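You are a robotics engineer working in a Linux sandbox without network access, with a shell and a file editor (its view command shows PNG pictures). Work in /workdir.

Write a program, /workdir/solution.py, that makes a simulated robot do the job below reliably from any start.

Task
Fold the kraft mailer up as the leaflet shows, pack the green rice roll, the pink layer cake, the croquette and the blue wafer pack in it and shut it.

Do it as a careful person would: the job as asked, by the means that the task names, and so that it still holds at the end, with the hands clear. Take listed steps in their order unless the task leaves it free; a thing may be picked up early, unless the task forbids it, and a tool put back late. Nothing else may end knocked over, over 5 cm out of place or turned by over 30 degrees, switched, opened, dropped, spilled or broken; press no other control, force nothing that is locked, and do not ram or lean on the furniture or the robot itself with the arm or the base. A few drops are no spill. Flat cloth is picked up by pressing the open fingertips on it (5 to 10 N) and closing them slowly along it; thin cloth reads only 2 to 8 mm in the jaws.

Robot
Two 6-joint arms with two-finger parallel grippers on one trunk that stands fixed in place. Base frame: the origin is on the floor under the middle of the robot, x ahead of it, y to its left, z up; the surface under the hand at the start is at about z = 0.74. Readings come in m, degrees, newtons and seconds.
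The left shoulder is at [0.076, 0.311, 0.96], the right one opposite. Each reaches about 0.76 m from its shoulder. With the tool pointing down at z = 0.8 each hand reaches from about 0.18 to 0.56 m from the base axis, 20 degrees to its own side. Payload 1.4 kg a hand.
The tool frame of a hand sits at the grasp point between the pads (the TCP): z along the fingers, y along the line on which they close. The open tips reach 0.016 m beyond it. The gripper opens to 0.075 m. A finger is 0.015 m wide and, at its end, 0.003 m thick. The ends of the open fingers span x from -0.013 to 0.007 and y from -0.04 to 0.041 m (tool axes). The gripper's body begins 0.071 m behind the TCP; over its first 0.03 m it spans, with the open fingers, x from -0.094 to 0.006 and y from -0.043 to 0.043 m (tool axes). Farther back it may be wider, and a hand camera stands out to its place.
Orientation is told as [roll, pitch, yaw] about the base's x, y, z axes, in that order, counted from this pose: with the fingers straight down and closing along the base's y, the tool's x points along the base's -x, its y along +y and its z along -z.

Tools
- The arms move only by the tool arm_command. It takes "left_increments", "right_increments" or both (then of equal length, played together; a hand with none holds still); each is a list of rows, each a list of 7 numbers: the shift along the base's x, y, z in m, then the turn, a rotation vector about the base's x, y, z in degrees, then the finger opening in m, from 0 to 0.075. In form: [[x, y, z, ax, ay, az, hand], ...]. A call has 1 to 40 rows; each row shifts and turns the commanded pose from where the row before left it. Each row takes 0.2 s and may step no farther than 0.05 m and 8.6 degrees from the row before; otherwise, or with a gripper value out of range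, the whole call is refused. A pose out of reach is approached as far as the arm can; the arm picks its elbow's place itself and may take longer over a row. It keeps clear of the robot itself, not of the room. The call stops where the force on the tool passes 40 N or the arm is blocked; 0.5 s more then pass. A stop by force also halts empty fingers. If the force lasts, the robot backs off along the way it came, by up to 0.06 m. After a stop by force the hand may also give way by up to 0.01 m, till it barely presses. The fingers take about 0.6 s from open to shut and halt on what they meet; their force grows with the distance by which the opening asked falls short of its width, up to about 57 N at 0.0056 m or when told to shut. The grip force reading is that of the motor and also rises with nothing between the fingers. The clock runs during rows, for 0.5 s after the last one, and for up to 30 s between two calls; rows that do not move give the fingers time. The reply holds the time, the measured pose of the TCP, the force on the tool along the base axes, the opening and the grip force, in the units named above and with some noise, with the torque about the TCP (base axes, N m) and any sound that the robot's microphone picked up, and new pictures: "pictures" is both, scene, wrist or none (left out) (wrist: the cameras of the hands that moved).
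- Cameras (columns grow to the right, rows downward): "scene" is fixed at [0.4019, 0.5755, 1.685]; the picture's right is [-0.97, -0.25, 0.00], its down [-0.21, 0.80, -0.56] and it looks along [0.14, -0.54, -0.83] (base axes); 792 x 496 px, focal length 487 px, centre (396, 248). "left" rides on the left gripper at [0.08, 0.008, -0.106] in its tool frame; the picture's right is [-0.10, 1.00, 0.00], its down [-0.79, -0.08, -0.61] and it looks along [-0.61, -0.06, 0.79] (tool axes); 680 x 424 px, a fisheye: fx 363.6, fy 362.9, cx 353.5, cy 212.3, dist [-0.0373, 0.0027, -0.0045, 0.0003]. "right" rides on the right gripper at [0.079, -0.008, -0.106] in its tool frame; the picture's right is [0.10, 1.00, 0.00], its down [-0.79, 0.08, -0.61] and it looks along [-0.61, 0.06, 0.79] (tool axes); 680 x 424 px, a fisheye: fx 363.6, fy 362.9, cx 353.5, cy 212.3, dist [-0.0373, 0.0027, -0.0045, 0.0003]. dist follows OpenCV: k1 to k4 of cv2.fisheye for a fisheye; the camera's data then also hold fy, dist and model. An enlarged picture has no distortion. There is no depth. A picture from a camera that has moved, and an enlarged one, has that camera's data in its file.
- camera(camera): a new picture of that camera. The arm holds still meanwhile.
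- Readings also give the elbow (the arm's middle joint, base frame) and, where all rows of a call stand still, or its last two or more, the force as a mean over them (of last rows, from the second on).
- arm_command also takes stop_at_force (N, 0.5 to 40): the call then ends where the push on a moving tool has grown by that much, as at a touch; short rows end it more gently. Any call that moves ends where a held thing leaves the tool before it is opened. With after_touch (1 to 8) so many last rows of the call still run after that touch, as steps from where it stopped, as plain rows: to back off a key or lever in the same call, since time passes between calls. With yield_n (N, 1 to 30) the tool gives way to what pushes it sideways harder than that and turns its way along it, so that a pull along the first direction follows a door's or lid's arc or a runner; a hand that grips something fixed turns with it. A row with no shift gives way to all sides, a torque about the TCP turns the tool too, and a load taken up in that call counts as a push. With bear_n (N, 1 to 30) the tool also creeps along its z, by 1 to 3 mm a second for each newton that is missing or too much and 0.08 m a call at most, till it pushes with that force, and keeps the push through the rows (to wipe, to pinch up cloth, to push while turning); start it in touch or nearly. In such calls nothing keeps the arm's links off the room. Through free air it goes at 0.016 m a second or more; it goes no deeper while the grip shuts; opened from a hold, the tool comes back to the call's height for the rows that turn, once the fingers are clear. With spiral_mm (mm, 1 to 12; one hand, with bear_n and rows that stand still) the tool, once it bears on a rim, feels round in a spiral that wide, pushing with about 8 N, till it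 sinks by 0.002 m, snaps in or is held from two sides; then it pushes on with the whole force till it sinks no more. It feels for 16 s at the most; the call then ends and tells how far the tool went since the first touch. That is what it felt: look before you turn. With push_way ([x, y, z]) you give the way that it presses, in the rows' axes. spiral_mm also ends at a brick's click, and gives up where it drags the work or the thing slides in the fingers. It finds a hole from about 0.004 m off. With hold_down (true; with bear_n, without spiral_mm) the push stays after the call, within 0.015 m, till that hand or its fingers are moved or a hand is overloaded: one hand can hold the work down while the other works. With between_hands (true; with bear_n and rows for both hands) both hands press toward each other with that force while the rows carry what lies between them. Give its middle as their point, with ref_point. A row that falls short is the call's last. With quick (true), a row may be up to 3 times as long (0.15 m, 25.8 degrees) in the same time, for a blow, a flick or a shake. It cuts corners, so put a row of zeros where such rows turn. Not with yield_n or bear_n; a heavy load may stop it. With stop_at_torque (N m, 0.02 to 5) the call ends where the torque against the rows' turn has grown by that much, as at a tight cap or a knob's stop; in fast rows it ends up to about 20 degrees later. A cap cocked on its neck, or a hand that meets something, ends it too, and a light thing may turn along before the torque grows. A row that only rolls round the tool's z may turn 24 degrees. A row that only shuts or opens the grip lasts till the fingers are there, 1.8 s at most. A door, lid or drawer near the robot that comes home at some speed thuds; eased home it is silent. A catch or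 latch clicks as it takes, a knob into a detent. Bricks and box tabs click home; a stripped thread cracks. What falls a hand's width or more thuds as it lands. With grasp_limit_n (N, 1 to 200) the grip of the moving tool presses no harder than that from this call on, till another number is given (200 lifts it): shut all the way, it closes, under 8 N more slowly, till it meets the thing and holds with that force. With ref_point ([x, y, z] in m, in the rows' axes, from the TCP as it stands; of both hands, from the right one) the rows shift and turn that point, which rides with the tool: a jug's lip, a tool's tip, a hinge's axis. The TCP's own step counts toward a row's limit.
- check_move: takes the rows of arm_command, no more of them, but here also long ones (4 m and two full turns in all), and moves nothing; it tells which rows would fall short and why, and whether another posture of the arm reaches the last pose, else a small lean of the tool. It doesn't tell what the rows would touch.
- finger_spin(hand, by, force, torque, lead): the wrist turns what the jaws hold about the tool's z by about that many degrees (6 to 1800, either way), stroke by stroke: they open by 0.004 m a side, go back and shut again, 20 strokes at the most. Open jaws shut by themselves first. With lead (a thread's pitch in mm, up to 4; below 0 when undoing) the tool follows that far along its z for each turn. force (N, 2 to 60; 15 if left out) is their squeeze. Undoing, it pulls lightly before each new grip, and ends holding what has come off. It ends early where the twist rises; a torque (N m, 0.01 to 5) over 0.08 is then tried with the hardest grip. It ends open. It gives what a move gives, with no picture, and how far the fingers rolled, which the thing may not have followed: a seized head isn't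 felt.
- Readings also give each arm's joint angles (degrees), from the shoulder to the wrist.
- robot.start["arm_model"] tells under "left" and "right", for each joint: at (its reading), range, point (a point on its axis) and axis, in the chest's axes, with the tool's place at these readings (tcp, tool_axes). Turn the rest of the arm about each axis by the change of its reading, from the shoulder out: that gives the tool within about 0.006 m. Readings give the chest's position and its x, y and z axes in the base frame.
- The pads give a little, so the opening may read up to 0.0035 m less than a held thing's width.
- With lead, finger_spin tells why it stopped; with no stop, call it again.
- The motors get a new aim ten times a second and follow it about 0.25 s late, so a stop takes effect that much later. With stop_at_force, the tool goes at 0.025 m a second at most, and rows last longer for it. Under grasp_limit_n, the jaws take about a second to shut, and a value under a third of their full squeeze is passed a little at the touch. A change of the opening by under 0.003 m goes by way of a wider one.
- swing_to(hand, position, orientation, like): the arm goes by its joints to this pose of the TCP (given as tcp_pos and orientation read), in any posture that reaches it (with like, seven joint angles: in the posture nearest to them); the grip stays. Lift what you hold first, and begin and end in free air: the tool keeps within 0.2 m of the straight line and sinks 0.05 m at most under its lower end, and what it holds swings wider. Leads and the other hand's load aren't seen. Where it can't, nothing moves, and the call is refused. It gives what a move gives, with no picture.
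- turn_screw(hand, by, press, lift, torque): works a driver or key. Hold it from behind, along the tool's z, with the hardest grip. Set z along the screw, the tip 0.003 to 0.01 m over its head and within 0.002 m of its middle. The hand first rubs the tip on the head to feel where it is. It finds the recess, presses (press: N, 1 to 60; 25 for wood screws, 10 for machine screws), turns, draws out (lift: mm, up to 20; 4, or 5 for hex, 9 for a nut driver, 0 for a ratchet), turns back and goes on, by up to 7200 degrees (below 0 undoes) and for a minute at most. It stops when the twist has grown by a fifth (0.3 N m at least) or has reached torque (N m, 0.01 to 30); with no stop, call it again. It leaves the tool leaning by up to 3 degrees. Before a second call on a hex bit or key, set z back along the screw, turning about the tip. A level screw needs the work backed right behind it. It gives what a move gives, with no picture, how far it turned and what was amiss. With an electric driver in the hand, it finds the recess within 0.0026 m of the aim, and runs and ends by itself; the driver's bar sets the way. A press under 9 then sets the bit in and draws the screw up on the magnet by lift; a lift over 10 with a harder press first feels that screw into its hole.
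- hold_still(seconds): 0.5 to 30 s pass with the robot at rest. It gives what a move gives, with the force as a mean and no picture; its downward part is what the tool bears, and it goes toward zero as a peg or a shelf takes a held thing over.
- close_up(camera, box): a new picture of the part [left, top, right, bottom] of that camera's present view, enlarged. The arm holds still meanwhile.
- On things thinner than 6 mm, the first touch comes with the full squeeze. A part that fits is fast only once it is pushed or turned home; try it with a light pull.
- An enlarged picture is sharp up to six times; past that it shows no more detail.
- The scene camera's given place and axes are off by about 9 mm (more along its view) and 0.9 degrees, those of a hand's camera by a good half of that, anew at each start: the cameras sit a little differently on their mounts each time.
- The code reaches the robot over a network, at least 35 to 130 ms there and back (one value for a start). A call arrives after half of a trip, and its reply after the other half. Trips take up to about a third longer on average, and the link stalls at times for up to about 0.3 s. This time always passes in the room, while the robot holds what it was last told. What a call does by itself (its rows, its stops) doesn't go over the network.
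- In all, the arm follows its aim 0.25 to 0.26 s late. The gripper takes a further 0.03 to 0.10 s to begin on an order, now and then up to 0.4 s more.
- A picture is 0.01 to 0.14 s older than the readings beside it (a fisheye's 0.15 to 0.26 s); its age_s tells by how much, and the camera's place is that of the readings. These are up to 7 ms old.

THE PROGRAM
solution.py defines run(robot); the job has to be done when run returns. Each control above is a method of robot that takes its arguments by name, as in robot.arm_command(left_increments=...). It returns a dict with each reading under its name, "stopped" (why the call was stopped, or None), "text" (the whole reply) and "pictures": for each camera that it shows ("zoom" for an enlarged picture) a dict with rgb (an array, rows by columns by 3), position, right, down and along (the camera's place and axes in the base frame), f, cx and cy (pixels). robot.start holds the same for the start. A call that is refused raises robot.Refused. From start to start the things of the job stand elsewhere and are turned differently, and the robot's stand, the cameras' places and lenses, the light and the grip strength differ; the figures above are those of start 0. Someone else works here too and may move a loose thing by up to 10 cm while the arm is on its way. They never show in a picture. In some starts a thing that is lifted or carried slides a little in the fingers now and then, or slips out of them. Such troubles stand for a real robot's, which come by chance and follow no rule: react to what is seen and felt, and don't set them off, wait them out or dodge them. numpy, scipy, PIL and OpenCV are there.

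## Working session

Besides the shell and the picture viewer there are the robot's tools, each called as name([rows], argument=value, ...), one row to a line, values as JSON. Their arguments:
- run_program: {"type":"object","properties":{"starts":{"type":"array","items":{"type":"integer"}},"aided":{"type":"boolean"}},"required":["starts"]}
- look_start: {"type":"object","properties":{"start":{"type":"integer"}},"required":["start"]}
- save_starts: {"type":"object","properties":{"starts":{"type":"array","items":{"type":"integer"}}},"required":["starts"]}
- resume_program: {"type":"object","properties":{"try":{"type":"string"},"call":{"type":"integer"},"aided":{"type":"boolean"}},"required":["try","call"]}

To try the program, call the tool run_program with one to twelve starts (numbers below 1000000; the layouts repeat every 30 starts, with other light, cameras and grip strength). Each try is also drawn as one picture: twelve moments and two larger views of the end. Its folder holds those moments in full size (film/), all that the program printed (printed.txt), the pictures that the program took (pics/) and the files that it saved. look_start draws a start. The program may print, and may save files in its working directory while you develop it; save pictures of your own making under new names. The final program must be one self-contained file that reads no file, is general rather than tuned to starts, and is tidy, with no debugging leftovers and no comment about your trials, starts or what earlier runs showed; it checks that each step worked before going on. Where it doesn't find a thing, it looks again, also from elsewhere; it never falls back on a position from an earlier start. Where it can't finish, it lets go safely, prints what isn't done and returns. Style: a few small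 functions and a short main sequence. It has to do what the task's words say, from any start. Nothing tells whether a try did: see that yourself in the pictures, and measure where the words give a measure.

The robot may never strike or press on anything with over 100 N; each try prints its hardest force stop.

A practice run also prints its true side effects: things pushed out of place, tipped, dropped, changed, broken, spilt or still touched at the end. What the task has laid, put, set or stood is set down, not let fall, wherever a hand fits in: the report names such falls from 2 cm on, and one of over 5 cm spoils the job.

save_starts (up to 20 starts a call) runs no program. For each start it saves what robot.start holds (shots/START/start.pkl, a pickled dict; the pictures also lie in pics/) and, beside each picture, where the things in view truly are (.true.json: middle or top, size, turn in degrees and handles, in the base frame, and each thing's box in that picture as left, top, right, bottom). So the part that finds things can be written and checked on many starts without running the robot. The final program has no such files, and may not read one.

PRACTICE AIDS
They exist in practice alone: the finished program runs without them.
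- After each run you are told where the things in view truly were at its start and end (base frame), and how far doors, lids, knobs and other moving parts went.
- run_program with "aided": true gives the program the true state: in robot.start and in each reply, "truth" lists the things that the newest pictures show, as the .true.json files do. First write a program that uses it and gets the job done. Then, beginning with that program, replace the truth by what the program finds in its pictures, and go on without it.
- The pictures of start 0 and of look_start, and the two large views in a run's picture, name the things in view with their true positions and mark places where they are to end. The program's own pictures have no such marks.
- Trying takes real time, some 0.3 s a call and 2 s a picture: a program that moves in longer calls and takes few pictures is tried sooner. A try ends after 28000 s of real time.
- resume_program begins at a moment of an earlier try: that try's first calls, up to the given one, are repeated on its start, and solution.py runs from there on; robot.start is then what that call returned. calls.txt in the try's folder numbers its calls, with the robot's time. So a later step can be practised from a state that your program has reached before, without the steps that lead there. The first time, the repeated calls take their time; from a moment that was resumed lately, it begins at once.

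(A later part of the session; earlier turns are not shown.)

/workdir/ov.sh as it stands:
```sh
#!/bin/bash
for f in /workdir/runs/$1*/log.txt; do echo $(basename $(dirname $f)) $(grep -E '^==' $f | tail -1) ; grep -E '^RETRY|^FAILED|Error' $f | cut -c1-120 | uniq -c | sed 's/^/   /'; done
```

run_program(starts=[144,147,148,120,123,125,128,136,137,141], aided=true)

```text
start 144: the program ran to its end; ended at 716 s after 475 calls; force stops 0; side effects: none; picture: runs/124_start144/film.png
truly, at the start (base frame, m): kraft mailer middle [0.45, 0.015, 0.741], turned 172.0 degrees; green rice roll middle [0.46, 0.329, 0.754], turned 14.0 degrees; kraft mailer inside top [0.449, 0.011, 0.742], turned 172.0 degrees; pink layer cake middle [0.446, 0.407, 0.754], turned 5.0 degrees; croquette middle [0.478, -0.501, 0.754], turned 25.0 degrees; blue wafer pack middle [0.44, -0.431, 0.753], turned 34.0 degrees; kraft mailer right lid wing middle [0.321, -0.148, 0.741], turned to 0.0 degrees (shut 90.0, open 0.0); kraft mailer right front ear middle [0.347, 0.117, 0.741], turned to -0.0 degrees (shut 90.0, open 0.0); kraft mailer right outer wall middle [0.328, 0.031, 0.741], turned to -0.0 degrees (shut 90.0, open 0.0); kraft mailer right wall top middle [0.295, 0.035, 0.741], turned to 0.0 degrees (shut 90.0, open 0.0); kraft mailer right inner wall middle [0.263, 0.04, 0.741], turned to 0.0 degrees (shut 90.0, open 0.0); kraft mailer right back ear middle [0.324, -0.057, 0.741], turned to 0.0 degrees (shut 90.0, open 0.0); kraft mailer lid middle [0.427, -0.16, 0.741], turned to 0.0 degrees (shut 90.0, open 0.0); kraft mailer front wall middle [0.462, 0.103, 0.741], turned to 0.0 degrees (shut 90.0, open 0.0); kraft mailer back wall middle [0.438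, -0.073, 0.741], turned to -0.0 degrees (shut 90.0, open 0.0); kraft mailer tuck flap middle [0.416, -0.244, 0.741], turned to -0.0 degrees (shut 90.0, open 0.0)
truly, at the end (base frame, m): kraft mailer right wall top middle [0.439, -0.082, 0.803], turned to 91.2 degrees (shut 90.0, open 0.0); kraft mailer left wall top middle [0.434, 0.097, 0.803], turned to 89.7 degrees (shut 90.0, open 0.0); kraft mailer right outer wall middle [0.439, -0.084, 0.772], turned to 89.6 degrees (shut 90.0, open 0.0); kraft mailer left outer wall middle [0.434, 0.1, 0.772], turned to 89.6 degrees (shut 90.0, open 0.0); kraft mailer left lid wing middle [0.434, 0.091, 0.778], turned to 89.1 degrees (shut 90.0, open 0.0); kraft mailer right inner wall middle [0.439, -0.079, 0.772], turned to 88.1 degrees (shut 90.0, open 0.0); kraft mailer left inner wall middle [0.434, 0.094, 0.773], turned to 89.7 degrees (shut 90.0, open 0.0); kraft mailer right lid wing middle [0.438, -0.071, 0.778], turned to 103.2 degrees (shut 90.0, open 0.0); snack tray middle [0.453, 0.368, 0.745], turned 10.0 degrees; kraft mailer lid middle [0.437, 0.008, 0.801], turned to 91.4 degrees (shut 90.0, open 0.0); kraft mailer tuck flap middle [0.38, 0.006, 0.771], turned to 88.1 degrees (shut 90.0, open 0.0); kraft mailer front wall middle [0.376, 0.006, 0.772], turned to 85.4 degrees (shut 90.0, open 0.0); snack tray middle [0.459, -0.466, 0.745], turned 28.0 degrees
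truly, parts that move: kraft mailer right lid wing turns from 90 (shut) to 0 (open) degrees: 0 at the start, -1.4 to 172 on the way, 103.2 at the end; kraft mailer right front ear turns from 90 (shut) to 0 (open) degrees: -0 at the start, -79.4 to 169.2 on the way, 89.5 at the end; kraft mailer right outer wall turns from 90 (shut) to 0 (open) degrees: -0 at the start, -0 to 90.4 on the way, 89.6 at the end; kraft mailer right wall top turns from 90 (shut) to 0 (open) degrees: 0 at the start, 0 to 100 on the way, 91.2 at the end; kraft mailer right inner wall turns from 90 (shut) to 0 (open) degrees: 0 at the start, 0 to 106.2 on the way, 88.1 at the end; kraft mailer right back ear turns from 90 (shut) to 0 (open) degrees: 0 at the start, -8.1 to 172 on the way, 89.5 at the end; kraft mailer lid turns from 90 (shut) to 0 (open) degrees: 0 at the start, -1.4 to 91.4 on the way, 91.4 at the end; kraft mailer front wall turns from 90 (shut) to 0 (open) degrees: 0 at the start, 0 to 164.2 on the way, 85.4 at the end
DONE

start 147: the program ran to its end; ended at 726 s after 485 calls; force stops 0; side effects: none; picture: runs/124_start147/film.png
truly, at the start (base frame, m): kraft mailer middle [0.353, -0.127, 0.741], turned -105.0 degrees; green rice roll middle [0.494, 0.23, 0.754], turned 62.0 degrees; kraft mailer inside top [0.357, -0.128, 0.742], turned -105.0 degrees; pink layer cake middle [0.426, 0.273, 0.754], turned 53.0 degrees; croquette middle [0.434, -0.468, 0.754], turned -102.0 degrees; blue wafer pack middle [0.513, -0.481, 0.753], turned -93.0 degrees; kraft mailer left front ear middle [0.299, 0.007, 0.741], turned to -0.0 degrees (shut 90.0, open 0.0); kraft mailer left inner wall middle [0.403, 0.055, 0.741], turned to 0.0 degrees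 (shut 90.0, open 0.0); kraft mailer left wall top middle [0.394, 0.024, 0.741], turned to 0.0 degrees (shut 90.0, open 0.0); kraft mailer left outer wall middle [0.386, -0.008, 0.741], turned to -0.0 degrees (shut 90.0, open 0.0); kraft mailer right outer wall middle [0.321, -0.246, 0.741], turned to -0.0 degrees (shut 90.0, open 0.0); kraft mailer right wall top middle [0.312, -0.278, 0.741], turned to 0.0 degrees (shut 90.0, open 0.0); kraft mailer right inner wall middle [0.303, -0.309, 0.741], turned to 0.0 degrees (shut 90.0, open 0.0); kraft mailer right front ear middle [0.238, -0.215, 0.741], turned to -0.0 degrees (shut 90.0, open 0.0); kraft mailer right back ear middle [0.407, -0.261, 0.741], turned to 0.0 degrees (shut 90.0, open 0.0); kraft mailer left back ear middle [0.468, -0.039, 0.741], turned to 0.0 degrees (shut 90.0, open 0.0)
truly, at the end (base frame, m): kraft mailer right wall top middle [0.428, -0.116, 0.803], turned to 89.1 degrees (shut 90.0, open 0.0); kraft mailer left wall top middle [0.447, 0.062, 0.803], turned to 90.7 degrees (shut 90.0, open 0.0); snack tray middle [0.46, 0.251, 0.745], turned 58.0 degrees; kraft mailer right outer wall middle [0.427, -0.118, 0.772], turned to 89.6 degrees (shut 90.0, open 0.0); kraft mailer left outer wall middle [0.448, 0.065, 0.772], turned to 89.6 degrees (shut 90.0, open 0.0); kraft mailer right inner wall middle [0.428, -0.113, 0.773], turned to 90.3 degrees (shut 90.0, open 0.0); kraft mailer right lid wing middle [0.43, -0.105, 0.778], turned to 103.2 degrees (shut 90.0, open 0.0); kraft mailer left inner wall middle [0.447, 0.06, 0.772], turned to 88.6 degrees (shut 90.0, open 0.0); kraft mailer lid middle [0.439, -0.027, 0.801], turned to 92.4 degrees (shut 90.0, open 0.0); snack tray middle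 [0.473, -0.474, 0.745], turned -99.0 degrees; kraft mailer front wall middle [0.379, -0.02, 0.772], turned to 87.7 degrees (shut 90.0, open 0.0); kraft mailer tuck flap middle [0.382, -0.021, 0.771], turned to 87.0 degrees (shut 90.0, open 0.0); leaflet middle [0.737, -0.027, 0.873], turned -80.0 degrees
truly, parts that move: kraft mailer left front ear turns from 90 (shut) to 0 (open) degrees: -0 at the start, -78.3 to 169 on the way, 89.5 at the end; kraft mailer left inner wall turns from 90 (shut) to 0 (open) degrees: 0 at the start, 0 to 101.1 on the way, 88.6 at the end; kraft mailer left wall top turns from 90 (shut) to 0 (open) degrees: 0 at the start, 0 to 100.2 on the way, 90.7 at the end; kraft mailer left outer wall turns from 90 (shut) to 0 (open) degrees: -0 at the start, -0 to 90.5 on the way, 89.6 at the end; kraft mailer right outer wall turns from 90 (shut) to 0 (open) degrees: -0 at the start, -0 to 90.4 on the way, 89.6 at the end; kraft mailer right wall top turns from 90 (shut) to 0 (open) degrees: 0 at the start, -0.1 to 100.7 on the way, 89.1 at the end; kraft mailer right inner wall turns from 90 (shut) to 0 (open) degrees: 0 at the start, 0 to 108.4 on the way, 90.3 at the end; kraft mailer right front ear turns from 90 (shut) to 0 (open) degrees: -0 at the start, -78.3 to 168.6 on the way, 89.5 at the end
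DONE

start 148: the program ran to its end; ended at 725 s after 489 calls; force stops 0; side effects: none; picture: runs/124_start148/film.png
truly, at the start (base frame, m): kraft mailer middle [0.443, -0.024, 0.741], turned -30.0 degrees; green rice roll middle [0.447, 0.486, 0.754], turned 92.0 degrees; kraft mailer inside top [0.445, -0.02, 0.742], turned -30.0 degrees; pink layer cake middle [0.367, 0.488, 0.754], turned 83.0 degrees; croquette middle [0.466, -0.275, 0.754], turned -160.0 degrees; blue wafer pack middle [0.497, -0.348, 0.753], turned -151.0 degrees; snack tray middle [0.407, 0.487, 0.745], turned 88.0 degrees; kraft mailer left front ear middle [0.299, -0.042, 0.741], turned to -0.0 degrees (shut 90.0, open 0.0); kraft mailer front wall middle [0.398, -0.101, 0.741], turned to 0.0 degrees (shut 90.0, open 0.0); kraft mailer left outer wall middle [0.336, 0.038, 0.741], turned to -0.0 degrees (shut 90.0, open 0.0); kraft mailer left wall top middle [0.307, 0.054, 0.741], turned to 0.0 degrees (shut 90.0, open 0.0); kraft mailer left inner wall middle [0.279, 0.071, 0.741], turned to 0.0 degrees (shut 90.0, open 0.0); kraft mailer right front ear middle [0.499, -0.157, 0.741], turned to -0.0 degrees (shut 90.0, open 0.0); kraft mailer left back ear middle [0.387, 0.109, 0.741], turned to 0.0 degrees (shut 90.0, open 0.0); kraft mailer right outer wall middle [0.549, -0.086, 0.741], turned to -0.0 degrees (shut 90.0, open 0.0); kraft mailer back wall middle [0.487, 0.053, 0.741], turned to -0.0 degrees (shut 90.0, open 0.0)
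truly, at the end (base frame, m): kraft mailer right wall top middle [0.432, -0.092, 0.803], turned to 90.7 degrees (shut 90.0, open 0.0); kraft mailer left wall top middle [0.447, 0.087, 0.803], turned to 89.6 degrees (shut 90.0, open 0.0); snack tray middle [0.482, -0.313, 0.745], turned -157.0 degrees; kraft mailer right outer wall middle [0.432, -0.094, 0.772], turned to 89.5 degrees (shut 90.0, open 0.0); kraft mailer left outer wall middle [0.448, 0.089, 0.772], turned to 89.5 degrees (shut 90.0, open 0.0); kraft mailer right inner wall middle [0.432, -0.089, 0.772], turned to 88.7 degrees (shut 90.0, open 0.0); kraft mailer right front ear middle [0.399, -0.089, 0.772], turned to 89.5 degrees (shut 90.0, open 0.0); kraft mailer left lid wing middle [0.452, 0.081, 0.777], turned to 89.1 degrees (shut 90.0, open 0.0); kraft mailer right lid wing middle [0.438, -0.081, 0.778], turned to 103.2 degrees (shut 90.0, open 0.0); kraft mailer left inner wall middle [0.447, 0.084, 0.773], turned to 89.8 degrees (shut 90.0, open 0.0); kraft mailer lid middle [0.446, -0.003, 0.801], turned to 96.4 degrees (shut 90.0, open 0.0); kraft mailer front wall middle [0.381, 0.003, 0.772], turned to 87.3 degrees (shut 90.0, open 0.0); kraft mailer tuck flap middle [0.387, 0.002, 0.771], turned to 82.6 degrees (shut 90.0, open 0.0); kraft mailer back wall middle [0.5, -0.008, 0.772], turned to 85.6 degrees (shut 90.0, open 0.0); snack tray middle [0.408, 0.487, 0.745], turned 88.0 degrees
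truly, parts that move: kraft mailer left front ear turns from 90 (shut) to 0 (open) degrees: -0 at the start, -80.2 to 168.5 on the way, 89.5 at the end; kraft mailer front wall turns from 90 (shut) to 0 (open) degrees: 0 at the start, 0 to 164.4 on the way, 87.3 at the end; kraft mailer left outer wall turns from 90 (shut) to 0 (open) degrees: -0 at the start, -0.2 to 90.5 on the way, 89.5 at the end; kraft mailer left wall top turns from 90 (shut) to 0 (open) degrees: 0 at the start, -0.1 to 99.9 on the way, 89.6 at the end; kraft mailer left inner wall turns from 90 (shut) to 0 (open) degrees: 0 at the start, -0.1 to 106.8 on the way, 89.8 at the end; kraft mailer right front ear turns from 90 (shut) to 0 (open) degrees: -0 at the start, -80.2 to 168.6 on the way, 89.5 at the end; kraft mailer left back ear turns from 90 (shut) to 0 (open) degrees: 0 at the start, -11.3 to 172 on the way, 89.5 at the end; kraft mailer right outer wall turns from 90 (shut) to 0 (open) degrees: -0 at the start, -0 to 90.5 on the way, 89.5 at the end
DONE

start 120: the program ran to its end; ended at 853 s after 567 calls; force stops 2, the hardest at 40 N; side effects: none; picture: runs/124_start120/film.png
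truly, at the start (base frame, m): kraft mailer middle [0.464, -0.024, 0.741], turned 63.0 degrees; green rice roll middle [0.519, 0.379, 0.754], turned -67.0 degrees; kraft mailer inside top [0.461, -0.022, 0.742], turned 63.0 degrees; pink layer cake middle [0.595, 0.405, 0.754], turned -76.0 degrees; croquette middle [0.605, -0.408, 0.754], turned 52.0 degrees; blue wafer pack middle [0.539, -0.363, 0.753], turned 61.0 degrees; kraft mailer left back ear middle [0.335, -0.087, 0.741], turned to 0.0 degrees (shut 90.0, open 0.0); kraft mailer left inner wall middle [0.379, -0.193, 0.741], turned to 0.0 degrees (shut 90.0, open 0.0); kraft mailer left wall top middle [0.394, -0.163, 0.741], turned to 0.0 degrees (shut 90.0, open 0.0); kraft mailer left lid wing middle [0.257, -0.039, 0.741], turned to 0.0 degrees (shut 90.0, open 0.0); kraft mailer left outer wall middle [0.409, -0.134, 0.741], turned to -0.0 degrees (shut 90.0, open 0.0); kraft mailer back wall middle [0.385, 0.016, 0.741], turned to -0.0 degrees (shut 90.0, open 0.0); kraft mailer left front ear middle [0.491, -0.166, 0.741], turned to -0.0 degrees (shut 90.0, open 0.0); kraft mailer lid middle [0.306, 0.056, 0.741], turned to -0.0 degrees (shut 90.0, open 0.0); snack tray middle [0.557, 0.392, 0.745], turned -71.0 degrees; kraft mailer tuck flap middle [0.231, 0.094, 0.741], turned to -0.0 degrees (shut 90.0, open 0.0)
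truly, at the end (base frame, m): kraft mailer middle [0.458, -0.004, 0.741], turned -94.0 degrees; green rice roll middle [0.493, 0.042, 0.752], turned -96.0 degrees; kraft mailer inside top [0.462, -0.004, 0.742], turned -94.0 degrees; pink layer cake middle [0.584, 0.414, 0.754], turned -73.0 degrees; croquette middle [0.489, -0.03, 0.752], turned 83.0 degrees; blue wafer pack middle [0.445, -0.025, 0.751], turned 85.0 degrees; kraft mailer right lid wing middle [0.502, -0.114, 0.861], turned to 0.8 degrees (shut 90.0, open 0.0); kraft mailer left lid wing middle [0.518, 0.099, 0.861], turned to 0.4 degrees (shut 90.0, open 0.0); kraft mailer right wall top middle [0.451, -0.094, 0.803], turned to 89.5 degrees (shut 90.0, open 0.0); kraft mailer left wall top middle [0.464, 0.085, 0.803], turned to 86.8 degrees (shut 90.0, open 0.0); kraft mailer right outer wall middle [0.451, -0.096, 0.772], turned to 89.6 degrees (shut 90.0, open 0.0); kraft mailer right inner wall middle [0.452, -0.091, 0.773], turned to 90.5 degrees (shut 90.0, open 0.0); kraft mailer left outer wall middle [0.465, 0.088, 0.772], turned to 89.6 degrees (shut 90.0, open 0.0); kraft mailer left inner wall middle [0.464, 0.083, 0.773], turned to 92.5 degrees (shut 90.0, open 0.0); kraft mailer tuck flap middle [0.504, -0.007, 0.944], turned to -0.9 degrees (shut 90.0, open 0.0); kraft mailer front wall middle [0.4, 0.0, 0.772], turned to 89.4 degrees (shut 90.0, open 0.0)
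truly, parts that move: kraft mailer left back ear turns from 90 (shut) to 0 (open) degrees: 0 at the start, -3.3 to 172 on the way, 89.6 at the end; kraft mailer left inner wall turns from 90 (shut) to 0 (open) degrees: 0 at the start, -0.1 to 108.4 on the way, 92.5 at the end; kraft mailer left wall top turns from 90 (shut) to 0 (open) degrees: 0 at the start, -0.2 to 88.3 on the way, 86.8 at the end; kraft mailer left lid wing turns from 90 (shut) to 0 (open) degrees: 0 at the start, 0 to 0.8 on the way, 0.4 at the end; kraft mailer left outer wall turns from 90 (shut) to 0 (open) degrees: -0 at the start, -0.1 to 89.9 on the way, 89.6 at the end; kraft mailer back wall turns from 90 (shut) to 0 (open) degrees: -0 at the start, -1 to 139.1 on the way, 90.3 at the end; kraft mailer left front ear turns from 90 (shut) to 0 (open) degrees: -0 at the start, -75.1 to 168.8 on the way, 89.5 at the end; kraft mailer lid turns from 90 (shut) to 0 (open) degrees: -0 at the start, -0.9 to 6.3 on the way, 4.5 at the end
FAILED pack the pink layer cake could not be packed

start 123: the program ran to its end; ended at 728 s after 473 calls; force stops 1, the hardest at 40 N; side effects: none; picture: runs/124_start123/film.png
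truly, at the start (base frame, m): kraft mailer middle [0.348, 0.072, 0.741], turned -65.0 degrees; green rice roll middle [0.443, 0.464, 0.754], turned 161.0 degrees; kraft mailer inside top [0.352, 0.073, 0.742], turned -65.0 degrees; pink layer cake middle [0.412, 0.391, 0.754], turned 152.0 degrees; croquette middle [0.427, -0.301, 0.754], turned 137.0 degrees; blue wafer pack middle [0.375, -0.362, 0.753], turned 146.0 degrees; kraft mailer left wall top middle [0.282, 0.214, 0.741], turned to 0.0 degrees (shut 90.0, open 0.0); kraft mailer right front ear middle [0.317, -0.069, 0.741], turned to -0.0 degrees (shut 90.0, open 0.0); kraft mailer left inner wall middle [0.269, 0.243, 0.741], turned to 0.0 degrees (shut 90.0, open 0.0); kraft mailer left outer wall middle [0.296, 0.183, 0.741], turned to -0.0 degrees (shut 90.0, open 0.0); kraft mailer left back ear middle [0.379, 0.213, 0.741], turned to 0.0 degrees (shut 90.0, open 0.0); kraft mailer front wall middle [0.268, 0.034, 0.741], turned to 0.0 degrees (shut 90.0, open 0.0); kraft mailer right outer wall middle [0.4, -0.04, 0.741], turned to -0.0 degrees (shut 90.0, open 0.0); kraft mailer left front ear middle [0.22, 0.139, 0.741], turned to -0.0 degrees (shut 90.0, open 0.0); kraft mailer left lid wing middle [0.465, 0.244, 0.741], turned to 0.0 degrees (shut 90.0, open 0.0); kraft mailer right wall top middle [0.414, -0.07, 0.741], turned to 0.0 degrees (shut 90.0, open 0.0)
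truly, at the end (base frame, m): kraft mailer right wall top middle [0.431, -0.095, 0.803], turned to 88.3 degrees (shut 90.0, open 0.0); kraft mailer left wall top middle [0.433, 0.085, 0.803], turned to 88.8 degrees (shut 90.0, open 0.0); snack tray middle [0.401, -0.331, 0.745], turned 140.0 degrees; kraft mailer right outer wall middle [0.431, -0.097, 0.772], turned to 89.6 degrees (shut 90.0, open 0.0); kraft mailer left outer wall middle [0.433, 0.087, 0.772], turned to 89.6 degrees (shut 90.0, open 0.0); kraft mailer left front ear middle [0.398, 0.085, 0.772], turned to 89.5 degrees (shut 90.0, open 0.0); kraft mailer right inner wall middle [0.431, -0.092, 0.773], turned to 91.1 degrees (shut 90.0, open 0.0); kraft mailer right lid wing middle [0.431, -0.083, 0.778], turned to 103.2 degrees (shut 90.0, open 0.0); kraft mailer left inner wall middle [0.433, 0.082, 0.773], turned to 90.5 degrees (shut 90.0, open 0.0); snack tray middle [0.428, 0.427, 0.745], turned 157.0 degrees; kraft mailer lid middle [0.433, -0.005, 0.801], turned to 91.9 degrees (shut 90.0, open 0.0); kraft mailer tuck flap middle [0.376, -0.004, 0.771], turned to 87.5 degrees (shut 90.0, open 0.0); kraft mailer front wall middle [0.371, -0.004, 0.772], turned to 85.7 degrees (shut 90.0, open 0.0); leaflet middle [0.753, 0.07, 0.873], turned -97.0 degrees
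truly, parts that move: kraft mailer left wall top turns from 90 (shut) to 0 (open) degrees: 0 at the start, -0.1 to 100.3 on the way, 88.8 at the end; kraft mailer right front ear turns from 90 (shut) to 0 (open) degrees: -0 at the start, -80 to 168.8 on the way, 89.5 at the end; kraft mailer left inner wall turns from 90 (shut) to 0 (open) degrees: 0 at the start, -0.1 to 106.9 on the way, 90.5 at the end; kraft mailer left outer wall turns from 90 (shut) to 0 (open) degrees: -0 at the start, -0.1 to 90.4 on the way, 89.6 at the end; kraft mailer left back ear turns from 90 (shut) to 0 (open) degrees: 0 at the start, -5.6 to 172 on the way, 89.5 at the end; kraft mailer front wall turns from 90 (shut) to 0 (open) degrees: 0 at the start, 0 to 164.3 on the way, 85.7 at the end; kraft mailer right outer wall turns from 90 (shut) to 0 (open) degrees: -0 at the start, -0 to 90.5 on the way, 89.6 at the end; kraft mailer left front ear turns from 90 (shut) to 0 (open) degrees: -0 at the start, -74.1 to 168.9 on the way, 89.5 at the end
DONE

start 125: the program ran to its end; ended at 704 s after 459 calls; force stops 0; side effects: none; picture: runs/124_start125/film.png
truly, at the start (base frame, m): kraft mailer middle [0.485, -0.148, 0.741], turned 88.0 degrees; green rice roll middle [0.448, 0.245, 0.754], turned -73.0 degrees; kraft mailer inside top [0.481, -0.148, 0.742], turned 88.0 degrees; pink layer cake middle [0.526, 0.262, 0.754], turned -82.0 degrees; croquette middle [0.335, -0.493, 0.754], turned -105.0 degrees; blue wafer pack middle [0.413, -0.51, 0.753], turned -96.0 degrees; kraft mailer left lid wing middle [0.303, -0.25, 0.741], turned to 0.0 degrees (shut 90.0, open 0.0); kraft mailer left back ear middle [0.394, -0.261, 0.741], turned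 to 0.0 degrees (shut 90.0, open 0.0); kraft mailer left wall top middle [0.48, -0.304, 0.741], turned to 0.0 degrees (shut 90.0, open 0.0); kraft mailer left inner wall middle [0.479, -0.337, 0.741], turned to 0.0 degrees (shut 90.0, open 0.0); kraft mailer lid middle [0.308, -0.143, 0.741], turned to -0.0 degrees (shut 90.0, open 0.0); kraft mailer left outer wall middle [0.481, -0.271, 0.741], turned to -0.0 degrees (shut 90.0, open 0.0); kraft mailer back wall middle [0.396, -0.145, 0.741], turned to -0.0 degrees (shut 90.0, open 0.0); kraft mailer tuck flap middle [0.223, -0.14, 0.741], turned to -0.0 degrees (shut 90.0, open 0.0); snack tray middle [0.374, -0.501, 0.745], turned -102.0 degrees; snack tray middle [0.487, 0.253, 0.745], turned -77.0 degrees
truly, at the end (base frame, m): kraft mailer left wall top middle [0.454, 0.081, 0.803], turned to 89.4 degrees (shut 90.0, open 0.0); kraft mailer right wall top middle [0.437, -0.098, 0.803], turned to 91.4 degrees (shut 90.0, open 0.0); snack tray middle [0.487, 0.253, 0.745], turned -77.0 degrees; kraft mailer right outer wall middle [0.436, -0.1, 0.772], turned to 89.5 degrees (shut 90.0, open 0.0); kraft mailer left outer wall middle [0.454, 0.083, 0.772], turned to 89.5 degrees (shut 90.0, open 0.0); kraft mailer right inner wall middle [0.437, -0.095, 0.772], turned to 87.9 degrees (shut 90.0, open 0.0); kraft mailer left inner wall middle [0.454, 0.078, 0.773], turned to 90.0 degrees (shut 90.0, open 0.0); kraft mailer right front ear middle [0.402, -0.094, 0.772], turned to 89.5 degrees (shut 90.0, open 0.0); kraft mailer right lid wing middle [0.441, -0.087, 0.778], turned to 103.2 degrees (shut 90.0, open 0.0); kraft mailer lid middle [0.449, -0.009, 0.801], turned to 94.5 degrees (shut 90.0, open 0.0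); kraft mailer front wall middle [0.385, -0.003, 0.772], turned to 86.1 degrees (shut 90.0, open 0.0); kraft mailer tuck flap middle [0.391, -0.003, 0.771], turned to 84.7 degrees (shut 90.0, open 0.0); snack tray middle [0.375, -0.501, 0.745], turned -102.0 degrees; leaflet middle [0.8, 0.049, 0.873], turned -92.0 degrees
truly, parts that move: kraft mailer left lid wing turns from 90 (shut) to 0 (open) degrees: 0 at the start, 0 to 116.8 on the way, 88.9 at the end; kraft mailer left back ear turns from 90 (shut) to 0 (open) degrees: 0 at the start, -16.5 to 172 on the way, 89.5 at the end; kraft mailer left wall top turns from 90 (shut) to 0 (open) degrees: 0 at the start, -0.1 to 99.8 on the way, 89.4 at the end; kraft mailer left inner wall turns from 90 (shut) to 0 (open) degrees: 0 at the start, 0 to 106.8 on the way, 90 at the end; kraft mailer lid turns from 90 (shut) to 0 (open) degrees: -0 at the start, -8.5 to 94.6 on the way, 94.5 at the end; kraft mailer left outer wall turns from 90 (shut) to 0 (open) degrees: -0 at the start, -0.1 to 90.5 on the way, 89.5 at the end; kraft mailer back wall turns from 90 (shut) to 0 (open) degrees: -0 at the start, -1 to 145.6 on the way, 87.5 at the end; kraft mailer tuck flap turns from 90 (shut) to 0 (open) degrees: -0 at the start, -0 to 114.3 on the way, 84.7 at the end
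DONE

start 128: the program ran to its end; ended at 749 s after 515 calls; force stops 0; side effects: none; picture: runs/124_start128/film.png
truly, at the start (base frame, m): kraft mailer middle [0.48, -0.253, 0.741], turned 55.0 degrees; green rice roll middle [0.423, 0.206, 0.754], turned -32.0 degrees; kraft mailer inside top [0.477, -0.251, 0.742], turned 55.0 degrees; pink layer cake middle [0.47, 0.27, 0.754], turned -41.0 degrees; croquette middle [0.525, -0.572, 0.754], turned 71.0 degrees; blue wafer pack middle [0.448, -0.55, 0.753], turned 80.0 degrees; kraft mailer tuck flap middle [0.266, -0.103, 0.741], turned to -0.0 degrees (shut 90.0, open 0.0); kraft mailer right lid wing middle [0.396, -0.063, 0.741], turned to 0.0 degrees (shut 90.0, open 0.0); kraft mailer lid middle [0.335, -0.151, 0.741], turned to -0.0 degrees (shut 90.0, open 0.0); kraft mailer right back ear middle [0.475, -0.109, 0.741], turned to 0.0 degrees (shut 90.0, open 0.0); snack tray middle [0.446, 0.238, 0.745], turned -36.0 degrees; kraft mailer left inner wall middle [0.371, -0.408, 0.741], turned to 0.0 degrees (shut 90.0, open 0.0); kraft mailer back wall middle [0.407, -0.202, 0.741], turned to -0.0 degrees (shut 90.0, open 0.0); kraft mailer left lid wing middle [0.273, -0.238, 0.741], turned to 0.0 degrees (shut 90.0, open 0.0); kraft mailer left wall top middle [0.39, -0.381, 0.741], turned to 0.0 degrees (shut 90.0, open 0.0); kraft mailer left back ear middle [0.342, -0.297, 0.741], turned to 0.0 degrees (shut 90.0, open 0.0)
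truly, at the end (base frame, m): kraft mailer right wall top middle [0.448, -0.131, 0.803], turned to 88.5 degrees (shut 90.0, open 0.0); kraft mailer left wall top middle [0.451, 0.049, 0.803], turned to 86.8 degrees (shut 90.0, open 0.0); snack tray middle [0.446, 0.238, 0.745], turned -36.0 degrees; kraft mailer right outer wall middle [0.448, -0.133, 0.772], turned to 89.6 degrees (shut 90.0, open 0.0); kraft mailer left outer wall middle [0.451, 0.051, 0.772], turned to 89.6 degrees (shut 90.0, open 0.0); kraft mailer right inner wall middle [0.448, -0.128, 0.773], turned to 90.8 degrees (shut 90.0, open 0.0); kraft mailer right lid wing middle [0.448, -0.119, 0.778], turned to 103.2 degrees (shut 90.0, open 0.0); kraft mailer left inner wall middle [0.451, 0.046, 0.773], turned to 92.5 degrees (shut 90.0, open 0.0); kraft mailer lid middle [0.45, -0.041, 0.801], turned to 91.1 degrees (shut 90.0, open 0.0); kraft mailer tuck flap middle [0.393, -0.04, 0.771], turned to 88.3 degrees (shut 90.0, open 0.0); kraft mailer front wall middle [0.388, -0.04, 0.771], turned to 84.1 degrees (shut 90.0, open 0.0); snack tray middle [0.488, -0.562, 0.745], turned 74.0 degrees
truly, parts that move: kraft mailer tuck flap turns from 90 (shut) to 0 (open) degrees: -0 at the start, -0.5 to 118.3 on the way, 88.3 at the end; kraft mailer right lid wing turns from 90 (shut) to 0 (open) degrees: 0 at the start, -1.5 to 172 on the way, 103.2 at the end; kraft mailer lid turns from 90 (shut) to 0 (open) degrees: -0 at the start, -3.9 to 91.2 on the way, 91.1 at the end; kraft mailer right back ear turns from 90 (shut) to 0 (open) degrees: 0 at the start, -8.5 to 172 on the way, 89.5 at the end; kraft mailer left inner wall turns from 90 (shut) to 0 (open) degrees: 0 at the start, -0.1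 to 108.1 on the way, 92.5 at the end; kraft mailer back wall turns from 90 (shut) to 0 (open) degrees: -0 at the start, -1 to 142.2 on the way, 90.9 at the end; kraft mailer left lid wing turns from 90 (shut) to 0 (open) degrees: 0 at the start, -2.9 to 118.2 on the way, 89.1 at the end; kraft mailer left wall top turns from 90 (shut) to 0 (open) degrees: 0 at the start, -0.1 to 88 on the way, 86.8 at the end
DONE

start 136: the program ran to its end; ended at 817 s after 536 calls; force stops 0; side effects: none; picture: runs/124_start136/film.png
truly, at the start (base frame, m): kraft mailer middle [0.461, 0.118, 0.741], turned -96.0 degrees; green rice roll middle [0.657, 0.424, 0.754], turned 68.0 degrees; kraft mailer inside top [0.465, 0.118, 0.742], turned -96.0 degrees; pink layer cake middle [0.585, 0.459, 0.754], turned 59.0 degrees; croquette middle [0.535, -0.36, 0.754], turned 32.0 degrees; blue wafer pack middle [0.49, -0.294, 0.753], turned 41.0 degrees; snack tray middle [0.512, -0.327, 0.745], turned 35.0 degrees; kraft mailer left front ear middle [0.385, 0.241, 0.741], turned to -0.0 degrees (shut 90.0, open 0.0); kraft mailer left inner wall middle [0.479, 0.306, 0.741], turned to 0.0 degrees (shut 90.0, open 0.0); kraft mailer left wall top middle [0.476, 0.274, 0.741], turned to 0.0 degrees (shut 90.0, open 0.0); kraft mailer left outer wall middle [0.473, 0.24, 0.741], turned to -0.0 degrees (shut 90.0, open 0.0)
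truly, at the end (base frame, m): kraft mailer left wall top middle [0.428, 0.106, 0.803], turned to 88.9 degrees (shut 90.0, open 0.0); kraft mailer right wall top middle [0.43, -0.074, 0.803], turned to 87.9 degrees (shut 90.0, open 0.0); kraft mailer left outer wall middle [0.428, 0.108, 0.772], turned to 89.5 degrees (shut 90.0, open 0.0); kraft mailer left front ear middle [0.392, 0.105, 0.773], turned to 89.5 degrees (shut 90.0, open 0.0); kraft mailer left lid wing middle [0.43, 0.1, 0.778], turned to 89.1 degrees (shut 90.0, open 0.0); kraft mailer left inner wall middle [0.428, 0.103, 0.773], turned to 90.4 degrees (shut 90.0, open 0.0); kraft mailer right outer wall middle [0.43, -0.076, 0.772], turned to 89.5 degrees (shut 90.0, open 0.0); kraft mailer right front ear middle [0.395, -0.074, 0.773], turned to 89.5 degrees (shut 90.0, open 0.0); kraft mailer right inner wall middle [0.43, -0.071, 0.773], turned to 91.4 degrees (shut 90.0, open 0.0); kraft mailer right lid wing middle [0.433, -0.062, 0.778], turned to 103.2 degrees (shut 90.0, open 0.0); snack tray middle [0.513, -0.327, 0.745], turned 34.0 degrees; kraft mailer lid middle [0.432, 0.016, 0.801], turned to 94.0 degrees (shut 90.0, open 0.0); kraft mailer tuck flap middle [0.374, 0.015, 0.771], turned to 85.2 degrees (shut 90.0, open 0.0); kraft mailer front wall middle [0.368, 0.015, 0.771], turned to 84.2 degrees (shut 90.0, open 0.0); snack tray middle [0.662, 0.444, 0.745], turned 65.0 degrees
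truly, parts that move: kraft mailer left front ear turns from 90 (shut) to 0 (open) degrees: -0 at the start, -77.9 to 169 on the way, 89.5 at the end; kraft mailer left inner wall turns from 90 (shut) to 0 (open) degrees: 0 at the start, -0.1 to 108.4 on the way, 90.4 at the end; kraft mailer left wall top turns from 90 (shut) to 0 (open) degrees: 0 at the start, -0.2 to 100.5 on the way, 88.9 at the end; kraft mailer left outer wall turns from 90 (shut) to 0 (open) degrees: -0 at the start, -0.2 to 90.4 on the way, 89.5 at the end; kraft mailer front wall turns from 90 (shut) to 0 (open) degrees: 0 at the start, 0 to 164.4 on the way, 84.2 at the end; kraft mailer left back ear turns from 90 (shut) to 0 (open) degrees: 0 at the start, -8.9 to 172 on the way, 89.5 at the end; kraft mailer right inner wall turns from 90 (shut) to 0 (open) degrees: 0 at the start, 0 to 108.1 on the way, 91.4 at the end; kraft mailer back wall turns from 90 (shut) to 0 (open) degrees: -0 at the start, -0.9 to 142.4 on the way, 88.1 at the end
DONE

start 137: the program ran to its end; ended at 688 s after 463 calls; force stops 0; side effects: none; picture: runs/124_start137/film.png
truly, at the start (base frame, m): kraft mailer middle [0.462, -0.105, 0.741], turned -123.0 degrees; green rice roll middle [0.652, 0.244, 0.754], turned 35.0 degrees; kraft mailer inside top [0.465, -0.107, 0.742], turned -123.0 degrees; pink layer cake middle [0.611, 0.312, 0.754], turned 26.0 degrees; croquette middle [0.503, -0.493, 0.754], turned 1.0 degrees; blue wafer pack middle [0.498, -0.413, 0.753], turned 10.0 degrees; kraft mailer right front ear middle [0.325, -0.153, 0.741], turned to -0.0 degrees (shut 90.0, open 0.0); kraft mailer right wall top middle [0.375, -0.235, 0.741], turned to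 0.0 degrees (shut 90.0, open 0.0); kraft mailer right outer wall middle [0.394, -0.207, 0.741], turned to -0.0 degrees (shut 90.0, open 0.0); kraft mailer right inner wall middle [0.357, -0.262, 0.741], turned to 0.0 degrees (shut 90.0, open 0.0); kraft mailer front wall middle [0.388, -0.056, 0.741], turned to 0.0 degrees (shut 90.0, open 0.0); kraft mailer right back ear middle [0.471, -0.249, 0.741], turned to 0.0 degrees (shut 90.0, open 0.0); kraft mailer back wall middle [0.536, -0.154, 0.741], turned to -0.0 degrees (shut 90.0, open 0.0); kraft mailer left front ear middle [0.452, 0.04, 0.741], turned to -0.0 degrees (shut 90.0, open 0.0); kraft mailer left outer wall middle [0.529, -0.002, 0.741], turned to -0.0 degrees (shut 90.0, open 0.0); kraft mailer right lid wing middle [0.551, -0.292, 0.741], turned to 0.0 degrees (shut 90.0, open 0.0)
truly, at the end (base frame, m): kraft mailer right wall top middle [0.441, -0.092, 0.803], turned to 91.0 degrees (shut 90.0, open 0.0); kraft mailer left wall top middle [0.444, 0.087, 0.803], turned to 91.4 degrees (shut 90.0, open 0.0); kraft mailer right outer wall middle [0.441, -0.094, 0.772], turned to 89.6 degrees (shut 90.0, open 0.0); kraft mailer right inner wall middle [0.441, -0.089, 0.772], turned to 88.3 degrees (shut 90.0, open 0.0); kraft mailer left outer wall middle [0.444, 0.09, 0.772], turned to 89.6 degrees (shut 90.0, open 0.0); kraft mailer left lid wing middle [0.444, 0.081, 0.778], turned to 89.1 degrees (shut 90.0, open 0.0); kraft mailer right lid wing middle [0.441, -0.081, 0.778], turned to 103.2 degrees (shut 90.0, open 0.0); kraft mailer left inner wall middle [0.444, 0.084, 0.772], turned to 87.9 degrees (shut 90.0, open 0.0); kraft mailer lid middle [0.443, -0.002, 0.801], turned to 91.1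 degrees (shut 90.0, open 0.0); snack tray middle [0.5, -0.454, 0.745], turned 4.0 degrees; snack tray middle [0.633, 0.277, 0.745], turned 31.0 degrees; kraft mailer front wall middle [0.382, -0.001, 0.772], turned to 85.5 degrees (shut 90.0, open 0.0); kraft mailer tuck flap middle [0.386, -0.001, 0.771], turned to 88.4 degrees (shut 90.0, open 0.0)
truly, parts that move: kraft mailer right front ear turns from 90 (shut) to 0 (open) degrees: -0 at the start, -79.6 to 168.6 on the way, 89.5 at the end; kraft mailer right wall top turns from 90 (shut) to 0 (open) degrees: 0 at the start, -0.2 to 101.4 on the way, 91 at the end; kraft mailer right outer wall turns from 90 (shut) to 0 (open) degrees: -0 at the start, -0.1 to 90.4 on the way, 89.6 at the end; kraft mailer right inner wall turns from 90 (shut) to 0 (open) degrees: 0 at the start, -0.1 to 105.1 on the way, 88.3 at the end; kraft mailer front wall turns from 90 (shut) to 0 (open) degrees: 0 at the start, 0 to 164.2 on the way, 85.5 at the end; kraft mailer right back ear turns from 90 (shut) to 0 (open) degrees: 0 at the start, -7.5 to 172 on the way, 89.5 at the end; kraft mailer back wall turns from 90 (shut) to 0 (open) degrees: -0 at the start, -0 to 141.7 on the way, 90.9 at the end; kraft mailer left front ear turns from 90 (shut) to 0 (open) degrees: -0 at the start, -79.6 to 171.8 on the way, 89.5 at the end
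DONE

start 141: the program ran to its end; ended at 860 s after 580 calls; force stops 1, the hardest at 40 N; side effects: snack tray b was pushed out of place; picture: runs/124_start141/film.png
truly, at the start (base frame, m): kraft mailer middle [0.446, 0.03, 0.741], turned -120.0 degrees; green rice roll middle [0.52, 0.483, 0.754], turned 141.0 degrees; kraft mailer inside top [0.45, 0.028, 0.742], turned -120.0 degrees; pink layer cake middle [0.466, 0.424, 0.754], turned 132.0 degrees; croquette middle [0.7, -0.339, 0.754], turned 124.0 degrees; blue wafer pack middle [0.636, -0.387, 0.753], turned 133.0 degrees; kraft mailer left front ear middle [0.428, 0.174, 0.741], turned to -0.0 degrees (shut 90.0, open 0.0); kraft mailer front wall middle [0.369, 0.074, 0.741], turned to 0.0 degrees (shut 90.0, open 0.0); kraft mailer left outer wall middle [0.508, 0.137, 0.741], turned to -0.0 degrees (shut 90.0, open 0.0); kraft mailer left wall top middle [0.524, 0.166, 0.741], turned to 0.0 degrees (shut 90.0, open 0.0); kraft mailer left inner wall middle [0.541, 0.194, 0.741], turned to 0.0 degrees (shut 90.0, open 0.0); kraft mailer right front ear middle [0.313, -0.026, 0.741], turned to -0.0 degrees (shut 90.0, open 0.0); kraft mailer left back ear middle [0.579, 0.086, 0.741], turned to 0.0 degrees (shut 90.0, open 0.0); kraft mailer right outer wall middle [0.385, -0.076, 0.741], turned to -0.0 degrees (shut 90.0, open 0.0); kraft mailer back wall middle [0.523, -0.014, 0.741], turned to -0.0 degrees (shut 90.0, open 0.0); snack tray middle [0.493, 0.453, 0.745], turned 137.0 degrees
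truly, at the end (base frame, m): kraft mailer middle [0.451, 0.015, 0.741], turned -77.0 degrees; green rice roll middle [0.472, 0.065, 0.752], turned 104.0 degrees; kraft mailer inside top [0.455, 0.016, 0.742], turned -77.0 degrees; pink layer cake middle [0.428, 0.052, 0.752], turned 101.0 degrees; croquette middle [0.628, -0.348, 0.754], turned 128.0 degrees; blue wafer pack middle [0.48, -0.001, 0.751], turned -85.0 degrees; kraft mailer left lid wing middle [0.48, 0.131, 0.861], turned to 1.0 degrees (shut 90.0, open 0.0); kraft mailer left wall top middle [0.432, 0.103, 0.803], turned to 91.7 degrees (shut 90.0, open 0.0); kraft mailer right lid wing middle [0.527, -0.078, 0.861], turned to -1.3 degrees (shut 90.0, open 0.0); kraft mailer right wall top middle [0.471, -0.073, 0.803], turned to 88.8 degrees (shut 90.0, open 0.0); kraft mailer left outer wall middle [0.432, 0.105, 0.772], turned to 89.6 degrees (shut 90.0, open 0.0); kraft mailer left inner wall middle [0.433, 0.1, 0.772], turned to 87.9 degrees (shut 90.0, open 0.0); kraft mailer right outer wall middle [0.471, -0.075, 0.772], turned to 89.6 degrees (shut 90.0, open 0.0); kraft mailer tuck flap middle [0.498, 0.025, 0.944], turned to -0.5 degrees (shut 90.0, open 0.0); kraft mailer right inner wall middle [0.47, -0.07, 0.773], turned to 90.5 degrees (shut 90.0, open 0.0); kraft mailer lid middle [0.504, 0.027, 0.86], turned to 3.2 degrees (shut 90.0, open 0.0)
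truly, parts that move: kraft mailer left front ear turns from 90 (shut) to 0 (open) degrees: -0 at the start, -80.2 to 169.4 on the way, 89.6 at the end; kraft mailer front wall turns from 90 (shut) to 0 (open) degrees: 0 at the start, 0 to 164.4 on the way, 90.2 at the end; kraft mailer left outer wall turns from 90 (shut) to 0 (open) degrees: -0 at the start, -0.1 to 90.5 on the way, 89.6 at the end; kraft mailer left wall top turns from 90 (shut) to 0 (open) degrees: 0 at the start, -0.1 to 99.9 on the way, 91.7 at the end; kraft mailer left inner wall turns from 90 (shut) to 0 (open) degrees: 0 at the start, -0.1 to 107.9 on the way, 87.9 at the end; kraft mailer right front ear turns from 90 (shut) to 0 (open) degrees: -0 at the start, -80.2 to 169.1 on the way, 89.9 at the end; kraft mailer left back ear turns from 90 (shut) to 0 (open) degrees: 0 at the start, -6.9 to 169.8 on the way, 89.7 at the end; kraft mailer right outer wall turns from 90 (shut) to 0 (open) degrees: -0 at the start, -0.4 to 90.5 on the way, 89.6 at the end
FAILED pack the croquette would not go into the box
```

```bash
cd /workdir; ./ov.sh 124
```

```text
124_start120 == pack 278
         1 RETRY raise_front a hand was stopped on its way
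         1 RETRY pack the pink layer cake would not go into the box
         1 RETRY pack a hand was stopped on its way
         1 RETRY pack the pink layer cake could not be packed
         1 FAILED the pink layer cake could not be packed
124_start123 == end 473
         1 RETRY raise_front a hand was stopped on its way
124_start125 == end 459
124_start128 == end 515
124_start136 == end 536
124_start137 == end 463
124_start141 == pack 266
         1 RETRY second_side a hand was stopped on its way
         3 RETRY pack the croquette would not go into the box
         1 FAILED the croquette would not go into the box
124_start144 == end 475
         1 RETRY raise_back the back wall did not stay up
124_start147 == end 485
124_start148 == end 489
```

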